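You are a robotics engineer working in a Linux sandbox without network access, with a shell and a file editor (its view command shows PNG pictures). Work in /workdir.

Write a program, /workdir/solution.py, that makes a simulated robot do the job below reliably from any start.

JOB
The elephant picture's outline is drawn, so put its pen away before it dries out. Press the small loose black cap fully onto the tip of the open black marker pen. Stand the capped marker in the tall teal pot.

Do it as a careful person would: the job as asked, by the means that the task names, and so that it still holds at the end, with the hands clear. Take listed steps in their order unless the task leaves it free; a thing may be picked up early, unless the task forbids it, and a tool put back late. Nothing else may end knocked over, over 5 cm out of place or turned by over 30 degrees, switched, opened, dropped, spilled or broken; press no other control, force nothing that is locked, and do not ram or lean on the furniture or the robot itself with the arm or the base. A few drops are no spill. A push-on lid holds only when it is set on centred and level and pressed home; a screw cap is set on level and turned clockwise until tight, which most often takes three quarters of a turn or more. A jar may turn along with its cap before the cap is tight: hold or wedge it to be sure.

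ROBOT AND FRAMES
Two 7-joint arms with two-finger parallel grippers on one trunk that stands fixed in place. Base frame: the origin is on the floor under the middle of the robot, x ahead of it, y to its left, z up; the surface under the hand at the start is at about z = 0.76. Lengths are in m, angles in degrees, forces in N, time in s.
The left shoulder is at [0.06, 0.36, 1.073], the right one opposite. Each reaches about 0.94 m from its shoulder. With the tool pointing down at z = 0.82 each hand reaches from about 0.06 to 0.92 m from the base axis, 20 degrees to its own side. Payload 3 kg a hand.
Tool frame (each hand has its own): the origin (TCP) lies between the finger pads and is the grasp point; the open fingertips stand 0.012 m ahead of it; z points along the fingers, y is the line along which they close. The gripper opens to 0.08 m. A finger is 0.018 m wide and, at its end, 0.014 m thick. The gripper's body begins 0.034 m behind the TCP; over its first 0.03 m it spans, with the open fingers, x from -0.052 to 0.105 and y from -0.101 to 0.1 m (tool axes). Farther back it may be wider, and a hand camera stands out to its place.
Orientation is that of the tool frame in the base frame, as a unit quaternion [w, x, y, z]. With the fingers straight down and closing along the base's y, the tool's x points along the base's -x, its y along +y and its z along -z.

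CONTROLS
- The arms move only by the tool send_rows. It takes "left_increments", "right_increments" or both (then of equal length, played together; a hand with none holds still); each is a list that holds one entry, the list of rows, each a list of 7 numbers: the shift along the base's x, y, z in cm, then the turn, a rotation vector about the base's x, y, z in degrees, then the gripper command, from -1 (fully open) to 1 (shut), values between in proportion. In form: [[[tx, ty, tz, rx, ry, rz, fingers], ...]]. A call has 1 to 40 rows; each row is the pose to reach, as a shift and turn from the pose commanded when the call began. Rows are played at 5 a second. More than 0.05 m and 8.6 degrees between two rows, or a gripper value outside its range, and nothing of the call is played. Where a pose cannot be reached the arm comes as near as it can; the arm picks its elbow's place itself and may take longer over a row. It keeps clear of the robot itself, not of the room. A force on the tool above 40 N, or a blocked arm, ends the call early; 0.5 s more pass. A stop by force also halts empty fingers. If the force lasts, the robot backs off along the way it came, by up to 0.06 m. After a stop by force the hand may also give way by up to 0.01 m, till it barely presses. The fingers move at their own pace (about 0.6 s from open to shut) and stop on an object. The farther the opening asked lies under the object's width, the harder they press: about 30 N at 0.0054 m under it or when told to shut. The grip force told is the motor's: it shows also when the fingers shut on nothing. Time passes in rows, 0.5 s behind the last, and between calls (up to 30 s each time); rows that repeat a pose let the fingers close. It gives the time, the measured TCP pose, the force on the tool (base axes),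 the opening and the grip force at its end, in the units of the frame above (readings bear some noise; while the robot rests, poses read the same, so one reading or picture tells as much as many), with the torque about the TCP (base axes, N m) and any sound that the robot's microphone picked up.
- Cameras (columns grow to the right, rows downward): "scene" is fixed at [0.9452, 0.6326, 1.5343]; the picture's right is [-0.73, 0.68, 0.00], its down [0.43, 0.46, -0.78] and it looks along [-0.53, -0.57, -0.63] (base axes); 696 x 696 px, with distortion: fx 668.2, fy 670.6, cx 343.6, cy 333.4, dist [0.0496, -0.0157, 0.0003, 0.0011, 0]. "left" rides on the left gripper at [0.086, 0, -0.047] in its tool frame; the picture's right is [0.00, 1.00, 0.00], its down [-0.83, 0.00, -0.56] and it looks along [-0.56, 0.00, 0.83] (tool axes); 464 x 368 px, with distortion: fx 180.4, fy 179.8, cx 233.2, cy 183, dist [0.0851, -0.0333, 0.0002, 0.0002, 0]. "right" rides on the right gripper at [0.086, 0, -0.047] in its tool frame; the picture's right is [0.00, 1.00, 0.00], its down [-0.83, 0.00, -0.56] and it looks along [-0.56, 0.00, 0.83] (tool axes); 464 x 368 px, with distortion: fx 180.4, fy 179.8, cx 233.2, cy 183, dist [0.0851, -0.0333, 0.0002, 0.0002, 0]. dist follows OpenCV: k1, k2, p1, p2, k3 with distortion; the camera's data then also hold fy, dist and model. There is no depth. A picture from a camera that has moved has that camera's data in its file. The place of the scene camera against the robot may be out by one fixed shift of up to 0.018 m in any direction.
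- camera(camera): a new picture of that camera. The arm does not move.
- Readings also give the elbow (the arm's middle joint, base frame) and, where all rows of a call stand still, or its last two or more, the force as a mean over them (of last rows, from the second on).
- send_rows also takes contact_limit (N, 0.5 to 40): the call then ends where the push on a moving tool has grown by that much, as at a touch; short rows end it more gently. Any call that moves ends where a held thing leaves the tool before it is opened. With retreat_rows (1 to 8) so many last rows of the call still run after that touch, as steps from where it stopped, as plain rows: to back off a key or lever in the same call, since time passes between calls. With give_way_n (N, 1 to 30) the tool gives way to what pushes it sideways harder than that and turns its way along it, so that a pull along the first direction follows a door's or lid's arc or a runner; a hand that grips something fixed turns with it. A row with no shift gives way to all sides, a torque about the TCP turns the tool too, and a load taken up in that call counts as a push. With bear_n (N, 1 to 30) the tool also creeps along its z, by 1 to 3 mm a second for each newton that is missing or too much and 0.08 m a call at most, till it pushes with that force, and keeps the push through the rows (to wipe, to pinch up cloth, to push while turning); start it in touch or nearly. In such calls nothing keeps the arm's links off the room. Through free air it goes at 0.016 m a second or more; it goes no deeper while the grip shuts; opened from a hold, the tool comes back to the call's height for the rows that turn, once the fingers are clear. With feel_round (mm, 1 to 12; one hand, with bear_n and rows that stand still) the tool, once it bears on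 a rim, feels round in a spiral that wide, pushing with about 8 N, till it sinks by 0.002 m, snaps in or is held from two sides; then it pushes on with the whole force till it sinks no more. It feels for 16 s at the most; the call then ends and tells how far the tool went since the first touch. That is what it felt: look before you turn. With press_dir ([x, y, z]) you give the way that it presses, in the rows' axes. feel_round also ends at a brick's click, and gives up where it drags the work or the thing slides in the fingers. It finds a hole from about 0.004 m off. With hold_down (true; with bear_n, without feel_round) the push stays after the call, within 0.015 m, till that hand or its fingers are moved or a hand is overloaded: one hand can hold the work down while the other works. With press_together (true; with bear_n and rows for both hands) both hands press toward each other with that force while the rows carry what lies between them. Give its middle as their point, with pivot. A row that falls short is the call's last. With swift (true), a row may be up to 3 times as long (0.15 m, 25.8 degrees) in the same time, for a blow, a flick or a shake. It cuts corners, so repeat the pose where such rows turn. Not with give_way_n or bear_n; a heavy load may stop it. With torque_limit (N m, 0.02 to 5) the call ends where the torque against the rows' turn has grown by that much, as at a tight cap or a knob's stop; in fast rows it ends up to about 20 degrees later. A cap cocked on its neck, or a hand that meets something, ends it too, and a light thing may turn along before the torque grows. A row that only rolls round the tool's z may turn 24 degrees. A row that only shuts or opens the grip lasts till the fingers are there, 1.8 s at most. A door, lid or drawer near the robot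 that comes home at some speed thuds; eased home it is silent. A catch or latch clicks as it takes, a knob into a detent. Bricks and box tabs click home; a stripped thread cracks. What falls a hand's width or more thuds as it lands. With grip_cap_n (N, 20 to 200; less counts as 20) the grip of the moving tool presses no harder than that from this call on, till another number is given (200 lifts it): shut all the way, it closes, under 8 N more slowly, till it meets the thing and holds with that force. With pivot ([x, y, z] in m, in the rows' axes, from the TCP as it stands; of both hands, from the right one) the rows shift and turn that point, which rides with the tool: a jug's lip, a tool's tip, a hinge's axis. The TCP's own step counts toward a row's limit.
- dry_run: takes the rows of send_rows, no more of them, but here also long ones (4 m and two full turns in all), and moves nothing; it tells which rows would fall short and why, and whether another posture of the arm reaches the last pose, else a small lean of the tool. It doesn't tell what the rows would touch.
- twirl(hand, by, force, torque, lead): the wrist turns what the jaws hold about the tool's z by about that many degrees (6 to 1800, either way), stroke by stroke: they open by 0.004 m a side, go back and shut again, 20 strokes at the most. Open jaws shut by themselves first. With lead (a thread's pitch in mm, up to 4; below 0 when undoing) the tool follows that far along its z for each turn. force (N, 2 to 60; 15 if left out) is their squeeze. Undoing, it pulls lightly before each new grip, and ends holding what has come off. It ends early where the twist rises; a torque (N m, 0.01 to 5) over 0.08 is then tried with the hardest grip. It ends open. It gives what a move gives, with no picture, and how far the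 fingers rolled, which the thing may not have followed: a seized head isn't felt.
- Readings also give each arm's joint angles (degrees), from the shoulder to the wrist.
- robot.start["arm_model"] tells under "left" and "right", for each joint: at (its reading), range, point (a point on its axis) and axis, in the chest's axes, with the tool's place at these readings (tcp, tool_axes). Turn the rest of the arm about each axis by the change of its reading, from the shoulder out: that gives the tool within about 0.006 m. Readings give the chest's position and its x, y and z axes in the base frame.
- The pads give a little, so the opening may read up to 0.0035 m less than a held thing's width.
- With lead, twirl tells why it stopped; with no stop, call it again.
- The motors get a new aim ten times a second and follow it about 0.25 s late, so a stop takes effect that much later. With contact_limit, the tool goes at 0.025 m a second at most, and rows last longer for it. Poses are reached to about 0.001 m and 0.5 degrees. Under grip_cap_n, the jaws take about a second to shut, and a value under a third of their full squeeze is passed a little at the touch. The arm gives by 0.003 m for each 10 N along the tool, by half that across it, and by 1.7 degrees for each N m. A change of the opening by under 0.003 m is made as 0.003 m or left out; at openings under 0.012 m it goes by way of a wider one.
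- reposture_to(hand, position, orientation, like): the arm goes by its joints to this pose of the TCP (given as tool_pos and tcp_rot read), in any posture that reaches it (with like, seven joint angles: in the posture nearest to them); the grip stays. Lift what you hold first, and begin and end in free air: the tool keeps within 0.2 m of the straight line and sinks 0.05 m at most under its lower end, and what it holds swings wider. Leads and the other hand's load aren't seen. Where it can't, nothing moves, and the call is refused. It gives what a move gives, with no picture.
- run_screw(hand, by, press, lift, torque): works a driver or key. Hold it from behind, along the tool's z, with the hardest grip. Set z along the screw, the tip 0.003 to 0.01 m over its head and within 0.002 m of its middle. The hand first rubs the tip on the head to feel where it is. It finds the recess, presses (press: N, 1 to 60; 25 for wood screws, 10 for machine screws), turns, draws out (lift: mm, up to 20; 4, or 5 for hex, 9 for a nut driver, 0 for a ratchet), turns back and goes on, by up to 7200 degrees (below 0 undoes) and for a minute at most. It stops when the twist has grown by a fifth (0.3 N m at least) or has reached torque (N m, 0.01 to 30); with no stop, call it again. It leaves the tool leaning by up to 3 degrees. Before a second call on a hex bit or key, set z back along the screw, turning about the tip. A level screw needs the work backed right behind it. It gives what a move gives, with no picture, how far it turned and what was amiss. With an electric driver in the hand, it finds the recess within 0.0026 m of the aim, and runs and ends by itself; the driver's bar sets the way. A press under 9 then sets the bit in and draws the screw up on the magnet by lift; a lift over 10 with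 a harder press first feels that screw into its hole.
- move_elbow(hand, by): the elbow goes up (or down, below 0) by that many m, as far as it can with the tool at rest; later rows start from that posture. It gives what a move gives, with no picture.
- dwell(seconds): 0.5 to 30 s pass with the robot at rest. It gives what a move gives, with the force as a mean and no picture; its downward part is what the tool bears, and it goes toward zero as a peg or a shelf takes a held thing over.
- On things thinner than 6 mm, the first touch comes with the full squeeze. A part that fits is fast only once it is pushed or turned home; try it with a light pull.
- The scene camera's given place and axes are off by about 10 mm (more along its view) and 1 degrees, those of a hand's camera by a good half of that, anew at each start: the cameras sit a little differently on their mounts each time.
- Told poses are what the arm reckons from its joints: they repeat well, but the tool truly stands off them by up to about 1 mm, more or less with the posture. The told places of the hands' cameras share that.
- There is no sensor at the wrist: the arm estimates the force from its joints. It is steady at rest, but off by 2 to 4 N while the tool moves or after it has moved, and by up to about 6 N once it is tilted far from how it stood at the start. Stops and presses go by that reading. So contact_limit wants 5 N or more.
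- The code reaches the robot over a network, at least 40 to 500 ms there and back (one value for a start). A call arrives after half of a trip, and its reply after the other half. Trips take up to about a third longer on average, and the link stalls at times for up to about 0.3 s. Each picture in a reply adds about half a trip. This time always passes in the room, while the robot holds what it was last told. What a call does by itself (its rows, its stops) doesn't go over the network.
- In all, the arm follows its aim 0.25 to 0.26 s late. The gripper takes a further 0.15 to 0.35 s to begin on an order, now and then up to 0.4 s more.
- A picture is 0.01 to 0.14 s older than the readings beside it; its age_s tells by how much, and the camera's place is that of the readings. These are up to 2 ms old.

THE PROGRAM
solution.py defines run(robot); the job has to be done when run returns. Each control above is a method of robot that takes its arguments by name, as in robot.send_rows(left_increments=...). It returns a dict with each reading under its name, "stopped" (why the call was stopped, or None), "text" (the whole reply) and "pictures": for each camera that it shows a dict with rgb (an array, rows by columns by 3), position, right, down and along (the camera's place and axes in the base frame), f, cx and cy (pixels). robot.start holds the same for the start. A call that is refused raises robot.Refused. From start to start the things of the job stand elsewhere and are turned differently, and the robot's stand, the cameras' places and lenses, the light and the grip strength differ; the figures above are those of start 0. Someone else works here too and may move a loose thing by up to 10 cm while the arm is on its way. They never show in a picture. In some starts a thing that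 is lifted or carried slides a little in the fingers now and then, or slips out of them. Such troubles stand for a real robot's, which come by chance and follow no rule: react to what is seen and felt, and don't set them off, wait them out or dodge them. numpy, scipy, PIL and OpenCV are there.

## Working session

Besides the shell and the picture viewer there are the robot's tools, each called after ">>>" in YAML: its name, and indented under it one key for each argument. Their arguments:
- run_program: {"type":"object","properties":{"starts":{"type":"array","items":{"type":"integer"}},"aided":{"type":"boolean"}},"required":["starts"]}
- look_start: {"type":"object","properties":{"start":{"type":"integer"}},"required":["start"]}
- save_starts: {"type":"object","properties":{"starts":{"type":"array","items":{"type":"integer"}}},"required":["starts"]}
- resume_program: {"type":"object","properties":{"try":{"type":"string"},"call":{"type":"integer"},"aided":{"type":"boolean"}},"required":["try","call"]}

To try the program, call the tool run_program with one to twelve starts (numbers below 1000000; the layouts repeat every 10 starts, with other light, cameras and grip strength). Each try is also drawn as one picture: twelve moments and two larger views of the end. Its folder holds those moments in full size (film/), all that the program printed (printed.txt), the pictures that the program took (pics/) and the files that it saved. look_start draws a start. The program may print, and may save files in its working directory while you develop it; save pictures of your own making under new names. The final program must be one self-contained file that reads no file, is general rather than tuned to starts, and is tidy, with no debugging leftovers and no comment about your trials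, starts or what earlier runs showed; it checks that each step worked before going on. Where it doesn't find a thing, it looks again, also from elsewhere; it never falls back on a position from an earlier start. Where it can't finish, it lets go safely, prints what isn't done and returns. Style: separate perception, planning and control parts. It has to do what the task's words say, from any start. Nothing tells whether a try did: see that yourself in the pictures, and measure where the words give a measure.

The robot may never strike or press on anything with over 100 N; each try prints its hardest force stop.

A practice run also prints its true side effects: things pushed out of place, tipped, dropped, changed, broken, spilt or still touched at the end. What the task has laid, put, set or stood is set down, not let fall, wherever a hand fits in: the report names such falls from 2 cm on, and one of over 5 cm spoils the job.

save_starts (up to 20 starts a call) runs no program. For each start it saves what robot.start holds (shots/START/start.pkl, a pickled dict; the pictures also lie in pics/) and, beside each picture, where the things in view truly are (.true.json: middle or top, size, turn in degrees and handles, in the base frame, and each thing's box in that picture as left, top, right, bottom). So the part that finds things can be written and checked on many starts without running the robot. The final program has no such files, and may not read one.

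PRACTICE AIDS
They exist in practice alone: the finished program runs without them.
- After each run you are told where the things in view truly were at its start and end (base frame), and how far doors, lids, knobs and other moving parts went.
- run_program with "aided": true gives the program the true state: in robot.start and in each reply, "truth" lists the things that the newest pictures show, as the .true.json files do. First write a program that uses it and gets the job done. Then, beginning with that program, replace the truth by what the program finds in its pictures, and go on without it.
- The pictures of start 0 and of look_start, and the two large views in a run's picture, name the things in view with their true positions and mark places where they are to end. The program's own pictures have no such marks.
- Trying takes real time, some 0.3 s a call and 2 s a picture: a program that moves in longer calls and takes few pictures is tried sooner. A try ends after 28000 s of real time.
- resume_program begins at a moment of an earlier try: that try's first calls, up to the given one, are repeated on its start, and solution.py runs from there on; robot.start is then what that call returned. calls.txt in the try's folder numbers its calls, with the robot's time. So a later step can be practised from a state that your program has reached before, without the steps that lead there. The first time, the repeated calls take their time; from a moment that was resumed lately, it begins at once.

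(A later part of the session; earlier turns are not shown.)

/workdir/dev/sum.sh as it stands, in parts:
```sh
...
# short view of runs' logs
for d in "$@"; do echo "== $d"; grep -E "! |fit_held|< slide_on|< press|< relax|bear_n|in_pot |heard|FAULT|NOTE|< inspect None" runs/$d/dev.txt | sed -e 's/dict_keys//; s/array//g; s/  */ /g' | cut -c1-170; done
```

>>> run_program:
  starts: [902041,902046,905043,905048,912042,912047]

```text
start 902041: the program ran to its end; ended at 205 s after 129 calls; force stops 0; side effects: none; picture: runs/043_start902041/film.png
truly, at the start (base frame, m): marker pen middle [0.743, -0.13, 0.765], turned 75.0 degrees; brush pot middle [0.516, 0.341, 0.81], turned 19.0 degrees; marker cap middle [0.642, 0.434, 0.766], turned 85.0 degrees; blank board middle [0.68, 0.31, 0.762], turned -97.0 degrees; marker cap middle [0.632, 0.46, 0.766], turned 92.0 degrees; blue marker pen middle [0.695, 0.43, 0.766], turned 85.0 degrees; marker cap middle [0.57, -0.089, 0.781], turned -90.0 degrees; red marker pen middle [0.685, 0.462, 0.766], turned 92.0 degrees
truly, at the end (base frame, m): marker pen middle [0.53, 0.328, 0.83], turned 125.0 degrees; brush pot middle [0.516, 0.341, 0.81], turned 19.0 degrees; marker cap middle [0.541, 0.318, 0.88], turned 158.0 degrees; tape roll middle [0.63, -0.437, 0.763], turned 96.0 degrees; marker cap middle [0.632, 0.46, 0.766], turned 92.0 degrees; marker cap middle [0.642, 0.434, 0.766], turned 85.0 degrees; eraser middle [0.62, -0.55, 0.766], turned -65.0 degrees; flat paintbrush middle [0.668, -0.354, 0.767], turned 45.0 degrees; red marker pen middle [0.685, 0.462, 0.766], turned 92.0 degrees; blue marker pen middle [0.695, 0.43, 0.766], turned 85.0 degrees; blank board middle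 [0.68, 0.31, 0.762], turned -97.0 degrees; pencil middle [0.734, -0.442, 0.763], turned -14.0 degrees; mixing cup middle [0.75, -0.495, 0.776], turned -90.0 degrees; elephant picture middle [0.731, -0.271, 0.762], turned -107.0 degrees; paint jar lid middle [0.772, -0.227, 0.77], turned -90.0 degrees; rinsing glass middle [0.85, -0.505, 0.803], turned -90.0 degrees
truly, parts that move: painting turntable turns from 0 (shut) to 360 (open) degrees: 0 at the start, 0 to 0 on the way, 0 at the end
Trying again: the cap slipped out of the fingers.
Done: the capped marker stands in the teal pot.

start 902046: the program ran to its end; ended at 324 s after 196 calls; force stops 0; side effects: none; picture: runs/043_start902046/film.png
truly, at the start (base frame, m): marker pen middle [0.693, -0.13, 0.765], turned 75.0 degrees; brush pot middle [0.423, 0.087, 0.81], turned 177.0 degrees; blank board middle [0.63, 0.31, 0.762], turned -97.0 degrees; flat paintbrush middle [0.618, -0.354, 0.767], turned 45.0 degrees; stick-on mirror middle [0.609, 0.074, 0.762], turned -90.0 degrees; stick-on mirror middle [0.582, 0.068, 0.762], turned -90.0 degrees; flower picture middle [0.775, 0.095, 0.762], turned -84.0 degrees; elephant picture middle [0.681, -0.271, 0.762], turned -107.0 degrees; backing card middle [0.6, 0.05, 0.76], turned -78.0 degrees; tape roll middle [0.58, -0.437, 0.763], turned 96.0 degrees; stick-on mirror middle [0.618, 0.031, 0.762], turned -90.0 degrees; painting turntable middle [0.9, 0.33, 0.813], turned to 0.0 degrees (shut 0.0, open 360.0); paint jar lid middle [0.722, -0.227, 0.77], turned -90.0 degrees; pencil middle [0.684, -0.442, 0.763], turned -14.0 degrees; stick-on mirror middle [0.591, 0.025, 0.762], turned -90.0 degrees; paint jar middle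 [0.707, -0.177, 0.779], turned -118.0 degrees
truly, at the end (base frame, m): marker pen middle [0.427, 0.069, 0.83], turned 85.0 degrees; brush pot middle [0.423, 0.087, 0.81], turned 177.0 degrees; tape roll middle [0.58, -0.437, 0.763], turned 96.0 degrees; marker cap middle [0.592, 0.434, 0.766], turned 85.0 degrees; marker cap middle [0.582, 0.46, 0.766], turned 92.0 degrees; flat paintbrush middle [0.618, -0.354, 0.767], turned 45.0 degrees; red marker pen middle [0.635, 0.462, 0.766], turned 92.0 degrees; blue marker pen middle [0.645, 0.43, 0.766], turned 85.0 degrees; eraser middle [0.57, -0.55, 0.766], turned -65.0 degrees; blank board middle [0.63, 0.31, 0.762], turned -97.0 degrees; pencil middle [0.684, -0.442, 0.763], turned -14.0 degrees; mixing cup middle [0.7, -0.495, 0.776], turned -90.0 degrees; elephant picture middle [0.681, -0.271, 0.762], turned -107.0 degrees; rinsing glass middle [0.8, -0.505, 0.803], turned -90.0 degrees; paint jar lid middle [0.722, -0.227, 0.77], turned -90.0 degrees; paint jar middle [0.707, -0.177, 0.779], turned -118.0 degrees
truly, parts that move: painting turntable turns from 0 (shut) to 360 (open) degrees: 0 at the start, 0 to 0 on the way, 0 at the end
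Trying again: the cap slipped out of the fingers.
Trying again: pen or cap has shifted too far in the fingers.
Done: the capped marker stands in the teal pot.

start 905043: the program ran to its end; ended at 310 s after 164 calls; force stops 0; side effects: none; picture: runs/043_start905043/film.png
truly, at the start (base frame, m): marker pen middle [0.743, -0.129, 0.765], turned 75.0 degrees; brush pot middle [0.514, 0.216, 0.81], turned -124.0 degrees; marker cap middle [0.57, -0.089, 0.781], turned -90.0 degrees; flat paintbrush middle [0.668, -0.353, 0.767], turned 45.0 degrees; elephant picture middle [0.731, -0.271, 0.762], turned -107.0 degrees; paint jar middle [0.758, -0.177, 0.779], turned -118.0 degrees; paint jar lid middle [0.772, -0.227, 0.77], turned -90.0 degrees; blank board middle [0.68, 0.31, 0.762], turned -97.0 degrees; tape roll middle [0.63, -0.437, 0.763], turned 96.0 degrees; stick-on mirror middle [0.641, 0.026, 0.762], turned -90.0 degrees; stick-on mirror middle [0.668, 0.031, 0.762], turned -90.0 degrees; marker cap middle [0.642, 0.434, 0.766], turned 85.0 degrees; backing card middle [0.65, 0.05, 0.76], turned -78.0 degrees; stick-on mirror middle [0.632, 0.069, 0.762], turned -90.0 degrees; stick-on mirror middle [0.659, 0.074, 0.762], turned -90.0 degrees; blue marker pen middle [0.695, 0.43, 0.766], turned 85.0 degrees
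truly, at the end (base frame, m): marker pen middle [0.523, 0.201, 0.83], turned 84.0 degrees; brush pot middle [0.514, 0.216, 0.81], turned -124.0 degrees; marker cap middle [0.531, 0.188, 0.881], turned -58.0 degrees; marker cap middle [0.632, 0.46, 0.766], turned 92.0 degrees; tape roll middle [0.63, -0.437, 0.763], turned 96.0 degrees; marker cap middle [0.642, 0.434, 0.766], turned 85.0 degrees; flat paintbrush middle [0.668, -0.353, 0.767], turned 45.0 degrees; eraser middle [0.62, -0.55, 0.766], turned -65.0 degrees; red marker pen middle [0.685, 0.462, 0.766], turned 92.0 degrees; blue marker pen middle [0.695, 0.43, 0.766], turned 85.0 degrees; blank board middle [0.68, 0.31, 0.762], turned -97.0 degrees; pencil middle [0.734, -0.442, 0.763], turned -14.0 degrees; mixing cup middle [0.75, -0.495, 0.776], turned -90.0 degrees; elephant picture middle [0.731, -0.271, 0.762], turned -107.0 degrees; paint jar lid middle [0.772, -0.227, 0.77], turned -90.0 degrees; rinsing glass middle [0.85, -0.505, 0.803], turned -90.0 degrees
Trying again: the capped marker slipped out of the fingers.
Done: the capped marker stands in the teal pot.

start 905048: the program ran to its end; ended at 200 s after 130 calls; force stops 0; side effects: none; picture: runs/043_start905048/film.png
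truly, at the start (base frame, m): marker pen middle [0.693, -0.18, 0.765], turned 75.0 degrees; brush pot middle [0.406, 0.256, 0.81], turned 4.0 degrees; marker cap middle [0.52, -0.139, 0.781], turned -90.0 degrees; paint jar middle [0.707, -0.227, 0.779], turned -118.0 degrees; stick-on mirror middle [0.591, -0.025, 0.762], turned -90.0 degrees; blank board middle [0.63, 0.26, 0.762], turned -97.0 degrees; stick-on mirror middle [0.609, 0.024, 0.762], turned -90.0 degrees; stick-on mirror middle [0.582, 0.018, 0.762], turned -90.0 degrees; stick-on mirror middle [0.618, -0.019, 0.762], turned -90.0 degrees; elephant picture middle [0.681, -0.321, 0.762], turned -107.0 degrees; backing card middle [0.6, 0.0, 0.76], turned -78.0 degrees; paint jar lid middle [0.722, -0.277, 0.77], turned -90.0 degrees; flat paintbrush middle [0.618, -0.404, 0.767], turned 45.0 degrees; marker cap middle [0.592, 0.384, 0.766], turned 85.0 degrees; flower picture middle [0.775, 0.045, 0.762], turned -84.0 degrees; blue marker pen middle [0.645, 0.38, 0.766], turned 85.0 degrees
truly, at the end (base frame, m): marker pen middle [0.415, 0.241, 0.83], turned 137.0 degrees; brush pot middle [0.406, 0.256, 0.81], turned 4.0 degrees; marker cap middle [0.423, 0.228, 0.88], turned -6.0 degrees; marker cap middle [0.582, 0.41, 0.766], turned 92.0 degrees; marker cap middle [0.592, 0.384, 0.766], turned 85.0 degrees; tape roll middle [0.58, -0.487, 0.763], turned 96.0 degrees; flat paintbrush middle [0.618, -0.404, 0.767], turned 45.0 degrees; red marker pen middle [0.635, 0.412, 0.766], turned 92.0 degrees; blue marker pen middle [0.645, 0.38, 0.766], turned 85.0 degrees; pencil middle [0.684, -0.492, 0.763], turned -14.0 degrees; eraser middle [0.57, -0.6, 0.766], turned -65.0 degrees; elephant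 picture middle [0.681, -0.321, 0.762], turned -107.0 degrees; blank board middle [0.63, 0.26, 0.762], turned -97.0 degrees; mixing cup middle [0.7, -0.545, 0.776], turned -90.0 degrees; paint jar lid middle [0.722, -0.277, 0.77], turned -90.0 degrees; paint jar middle [0.707, -0.227, 0.779], turned -118.0 degrees
Trying again: the capped marker slipped out of the fingers.
Done: the capped marker stands in the teal pot.

start 912042: the program ran to its end; ended at 285 s after 184 calls; force stops 1, the hardest at 40 N; side effects: none; picture: runs/043_start912042/film.png
truly, at the start (base frame, m): marker pen middle [0.793, -0.08, 0.765], turned 75.0 degrees; brush pot middle [0.527, 0.212, 0.81], turned -18.0 degrees; flat paintbrush middle [0.718, -0.304, 0.767], turned 45.0 degrees; marker cap middle [0.62, -0.039, 0.781], turned -90.0 degrees; stick-on mirror middle [0.682, 0.118, 0.762], turned -90.0 degrees; tape roll middle [0.68, -0.387, 0.763], turned 96.0 degrees; elephant picture middle [0.781, -0.221, 0.762], turned -107.0 degrees; stick-on mirror middle [0.709, 0.124, 0.762], turned -90.0 degrees; blank board middle [0.73, 0.36, 0.762], turned -97.0 degrees; backing card middle [0.7, 0.1, 0.76], turned -78.0 degrees; paint jar middle [0.807, -0.127, 0.779], turned -118.0 degrees; stick-on mirror middle [0.691, 0.075, 0.762], turned -90.0 degrees
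truly, at the end (base frame, m): marker pen middle [0.535, 0.196, 0.83], turned 51.0 degrees; brush pot middle [0.527, 0.212, 0.81], turned -18.0 degrees; marker cap middle [0.544, 0.182, 0.88], turned 131.0 degrees; tape roll middle [0.68, -0.387, 0.763], turned 96.0 degrees; eraser middle [0.67, -0.5, 0.766], turned -65.0 degrees; marker cap middle [0.692, 0.484, 0.766], turned 85.0 degrees; marker cap middle [0.682, 0.51, 0.766], turned 92.0 degrees; blank board middle [0.73, 0.36, 0.762], turned -97.0 degrees; flat paintbrush middle [0.718, -0.304, 0.767], turned 45.0 degrees; blue marker pen middle [0.745, 0.48, 0.766], turned 85.0 degrees; red marker pen middle [0.735, 0.512, 0.766], turned 92.0 degrees; pencil middle [0.784, -0.392, 0.763], turned -14.0 degrees; mixing cup middle [0.8, -0.445, 0.776], turned -90.0 degrees; elephant picture middle [0.781, -0.221, 0.762], turned -107.0 degrees; dryer switch middle [0.826, -0.635, 0.81], slid to -0.0 (shut 0.0, open 0.016); stick-on mirror middle [0.682, 0.118, 0.762], turned -90.0 degrees
truly, parts that move: dryer switch slides from 0 (shut) to 16 (open) mm: -0 at the start, -0 to -0 on the way, -0 at the end
Trying again: the cap slipped out of the fingers.
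Trying again: the capped marker slipped out of the fingers.
Done: the capped marker stands in the teal pot.

start 912047: the program ran to its end; ended at 323 s after 186 calls; force stops 0; side effects: none; picture: runs/043_start912047/film.png
truly, at the start (base frame, m): marker pen middle [0.793, -0.08, 0.765], turned 75.0 degrees; brush pot middle [0.458, 0.314, 0.81], turned 173.0 degrees; marker cap middle [0.62, -0.039, 0.781], turned -90.0 degrees; flat paintbrush middle [0.718, -0.304, 0.767], turned 45.0 degrees; tape roll middle [0.68, -0.387, 0.763], turned 96.0 degrees; elephant picture middle [0.781, -0.221, 0.762], turned -107.0 degrees; blank board middle [0.73, 0.36, 0.762], turned -97.0 degrees; paint jar middle [0.807, -0.127, 0.779], turned -118.0 degrees; marker cap middle [0.692, 0.484, 0.766], turned 85.0 degrees; marker cap middle [0.682, 0.51, 0.766], turned 92.0 degrees; paint jar lid middle [0.822, -0.177, 0.77], turned -90.0 degrees; pencil middle [0.784, -0.392, 0.763], turned -14.0 degrees; blue marker pen middle [0.745, 0.48, 0.766], turned 85.0 degrees
truly, at the end (base frame, m): marker pen middle [0.556, 0.14, 0.766], turned 137.0 degrees; brush pot middle [0.458, 0.314, 0.81], turned 173.0 degrees; eraser middle [0.67, -0.5, 0.766], turned -65.0 degrees; tape roll middle [0.68, -0.387, 0.763], turned 96.0 degrees; marker cap middle [0.692, 0.484, 0.766], turned 85.0 degrees; marker cap middle [0.682, 0.51, 0.766], turned 92.0 degrees; blank board middle [0.731, 0.36, 0.762], turned -97.0 degrees; flat paintbrush middle [0.719, -0.304, 0.767], turned 45.0 degrees; blue marker pen middle [0.745, 0.48, 0.766], turned 85.0 degrees; red marker pen middle [0.735, 0.512, 0.766], turned 92.0 degrees; pencil middle [0.784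, -0.392, 0.763], turned -14.0 degrees; mixing cup middle [0.8, -0.445, 0.776], turned -90.0 degrees; marker cap middle [0.52, 0.101, 0.765], turned -43.0 degrees; elephant picture middle [0.781, -0.222, 0.762], turned -107.0 degrees; stick-on mirror middle [0.682, 0.118, 0.762], turned -90.0 degrees; stick-on mirror middle [0.709, 0.124, 0.762], turned -90.0 degrees
truly, parts that move: dryer switch slides from 0 (shut) to 16 (open) mm: -0 at the start, -0 to -0 on the way, -0 at the end
Trying again: the capped marker slipped out of the fingers.
Trying again: the capped marker slipped out of the fingers.
Not done: the marker is not in the pot, because the capped marker is nowhere to be seen.
```

```bash
cd /workdir; sed -n '/FAULT/,$p' runs/043_start912047/dev.txt | sed -e 's/dict_keys//; s/array//g; s/  */ /g' | cut -c1-190; cat dev/common.py
```

```text
 FAULT beside pot
[129.5] ! stand_in_pot: the capped marker slipped out of the fingers
 NOTE the capped marker slipped out of the fingers
[129.5] > check_marker
 pot 0.93 [456. 316.]
 pot 0.95 [458. 314.]
 in_pot 2 False
 pot 0.96 [456. 314.]
 in_pot 3 False
 pot 0.94 [458. 316.]
 in_pot 4 False
 pot 0.87 [458. 314.]
 in_pot 5 False
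[146.6] < check_marker False
[146.6] > inspect capped marker [505.4 347.1 862.8]
 pot 0.94 [458. 316.]
[151.6] < inspect capped marker [577.9 344.8 766.2] ax [57.2 -3.3 -0. ]
[151.6] > hover
[167.5] < hover ('left', 'capped marker [585.2 344.6 766.2] ax [-57.2 3.2 -0. ]', 'yaw', 177)
[167.5] > pick left
 call 173.6 ['left'] (['contact_limit']) stopped in row 7 (left hand): the force on the tool changed by as much as was asked; the c [] [([629.9, 342.2, 772.6])]
 call 177.9 ['left'] ([]) stopped in row 6 (left hand): the held thing left the tool; the commanded pose is now the ['heard: thud, thud'] [([630. , 342.2, 920.4])]
[177.9] ! pick: the capped marker slipped out of the fingers
 NOTE the capped marker slipped out of the fingers
[177.9] > inspect capped marker [585.1 344.7 912.9]
 pot 0.69 [460. 316.]
 pot 0.29 [460. 314.]
[183.4] < inspect capped marker [585.3 324.5 764.8] ax [57.3 -1.3 -0.1]
[183.4] > hover
[192.3] < hover ('left', 'capped marker [578. 326.2 764.6] ax [57. -5.6 0.1]', 'yaw', -6)
[192.3] > pick left
 call 197.9 ['left'] (['contact_limit']) stopped in row 5 (left hand): the force on the tool changed by as much as was asked; the c [] [([582.2, 326.3, 772.7])]
[202.2] < pick [('capped marker [-3.8 0. 8.9] ax [57.3 -0. -0.2]', 0.0096)]
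 call 214.7 ['left'] (['contact_limit']) stopped in row 7 (left hand): the force on the tool changed by as much as was asked; the c [] [([556.7, 136.9, 772.6])]
[217.8] > inspect capped marker [560. 140. 765.3]
 pot 0.05 [426. 240.]
 pot 0.05 [596. 284.]
[232.0] < inspect None
 pot 0.75 [458. 312.]
[242.0] > inspect capped marker [554.5 141.8 765. ]
 pot 0.05 [424. 240.]
 pot 0.05 [584. 276.]
[256.2] < inspect None
 pot 0.0 [558. 182.]
[262.6] > inspect capped marker [ 773.8 -386.1 765. ]
 pot 0.0 [354. 418.]
 pot 0.0 [308. 162.]
[273.4] < inspect None
 pot 0.0 [606. 174.]
 pot 0.08 [536. 204.]
 pot 0.0 [308. 162.]
 pot 0.03 [582. 268.]
 pot 0.0 [308. 162.]
 pot 0.84 [458. 316.]
 pot 0.01 [578. 176.]
import sys,pickle,importlib,numpy as np,cv2,glob,time
sys.path.insert(0,'/workdir')
def build(parts=None):
    src=''.join(open(f).read() for f in sorted(glob.glob('/workdir/src/[a-y]_*.py')))
    import types
    m=types.ModuleType('S'); sys.modules['S']=m; exec(compile(src,'S','exec'),m.__dict__); return m
S=build()
from scipy.spatial.transform import Rotation as Rot
np.set_printoptions(precision=2,suppress=True,linewidth=200)
def toolpose(r,h):
    q=r[h+'_tcp_rot']; return S.Pose(np.array(r[h+'_tool_pos']),Rot.from_quat([*q[1:],q[0]]).as_matrix())
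def load005(s,ncal=None):
    L=pickle.load(open(f'/workdir/runs/005_start{s}/log.pkl','rb')); st=pickle.load(open(f'/workdir/shots/{s}/start.pkl','rb'))
    cams={}
    for h in S.HANDS:
        c=cams[h]=S.HandCamera(st['pictures'][h],toolpose(st,h))
        V=[c.view(st['pictures'][h],st[h+'_opening'])]+[c.view(e['pic'],e['read'][h+'_opening']) for e in L if e['cam']==h and e['tag'] in (ncal or('survey','penhover','caphover'))]
        c.q=c.calibrate(V); c.first=V[0]
    for e in L:
        h=e['cam']; e['view']=cams[h].view(e['pic'],e['read'][h+'_opening']) if h!='scene' else S.View(e['pic'],S.told_pose(e['pic']))
    return L,cams,st
def trod(e,name,shape=None):
    c=[t for t in e['truth'] or [] if t['name']==name and (name!='marker cap' or t['centre'][1]<0.3 or t['centre'][2]>0.8) and (name!='marker pen' or t['centre'][1]<0.3 or t['centre'][2]>0.8)]
    return c[0] if c else None
SH={'pen':S.PEN,'cap':S.CAP,'capped marker':S.MARKER}
def loadrun(name):
    L=pickle.load(open(f'/workdir/runs/{name}/log.pkl','rb'))
    for i,e in enumerate(L):
        e['i']=i
        if e['kind']=='pic': e['view']=S.View(e['pic'],S.Pose(*e['camera']),e['tool'] and S.Pose(*e['tool']),e['opening'])
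    return L
def tr(e,name): return [(t['centre'],t['yaw'],t['tilt']) for t in e['truth'] or [] if t['name']==name and not (name=='marker cap' and t['tilt']==90 and any(u['name'].endswith(' marker pen') and abs(np.linalg.norm(np.array(u['centre'])-t['centre'])-0.053)<0.003 for u in e['truth']))]
def sheet(ims,cols,out='/tmp/m.png',labels=None):
    ims=[np.ascontiguousarray(i) for i in ims]
    for k,i in enumerate(ims):
        if labels: cv2.putText(i,str(labels[k]),(3,14),0,0.5,(255,0,0),1)
    while len(ims)%cols: ims.append(ims[0]*0)
    cv2.imwrite(out,np.vstack([np.hstack(ims[i:i+cols]) for i in range(0,len(ims),cols)])[...,::-1])
def strip(e,T,half=100,w=14,step=0.25):
    v=e['view']; ac=S.unit(np.cross(T.axis,T.centre-v.camera.p))
    s=np.arange(-half,half,step)*1e-3; o=np.arange(-w,w,step)*1e-3
    px=v.project(T.point(s)[None]+o[:,None,None]*ac).astype(np.float32)
    return cv2.remap(e['pic']['rgb'],px[...,0],px[...,1],cv2.INTER_CUBIC)
def loadds():
    D=pickle.load(open('/workdir/dev/ds.pkl','rb'))
    for e in D: e['view']=S.View(e['pic'],S.Pose(*e['camera']),S.Pose(*e['tool']),e['opening'])
    return D
def truerod(e,shape):
    t=e['T'].get('marker pen' if shape is S.PEN else 'marker cap')
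    if not t or t[0][2]>0.79: return None
    return S.Rod(shape,np.array(t[0]),S.heading(t[1]+90) if t[2]>45 else -S.UP)
```

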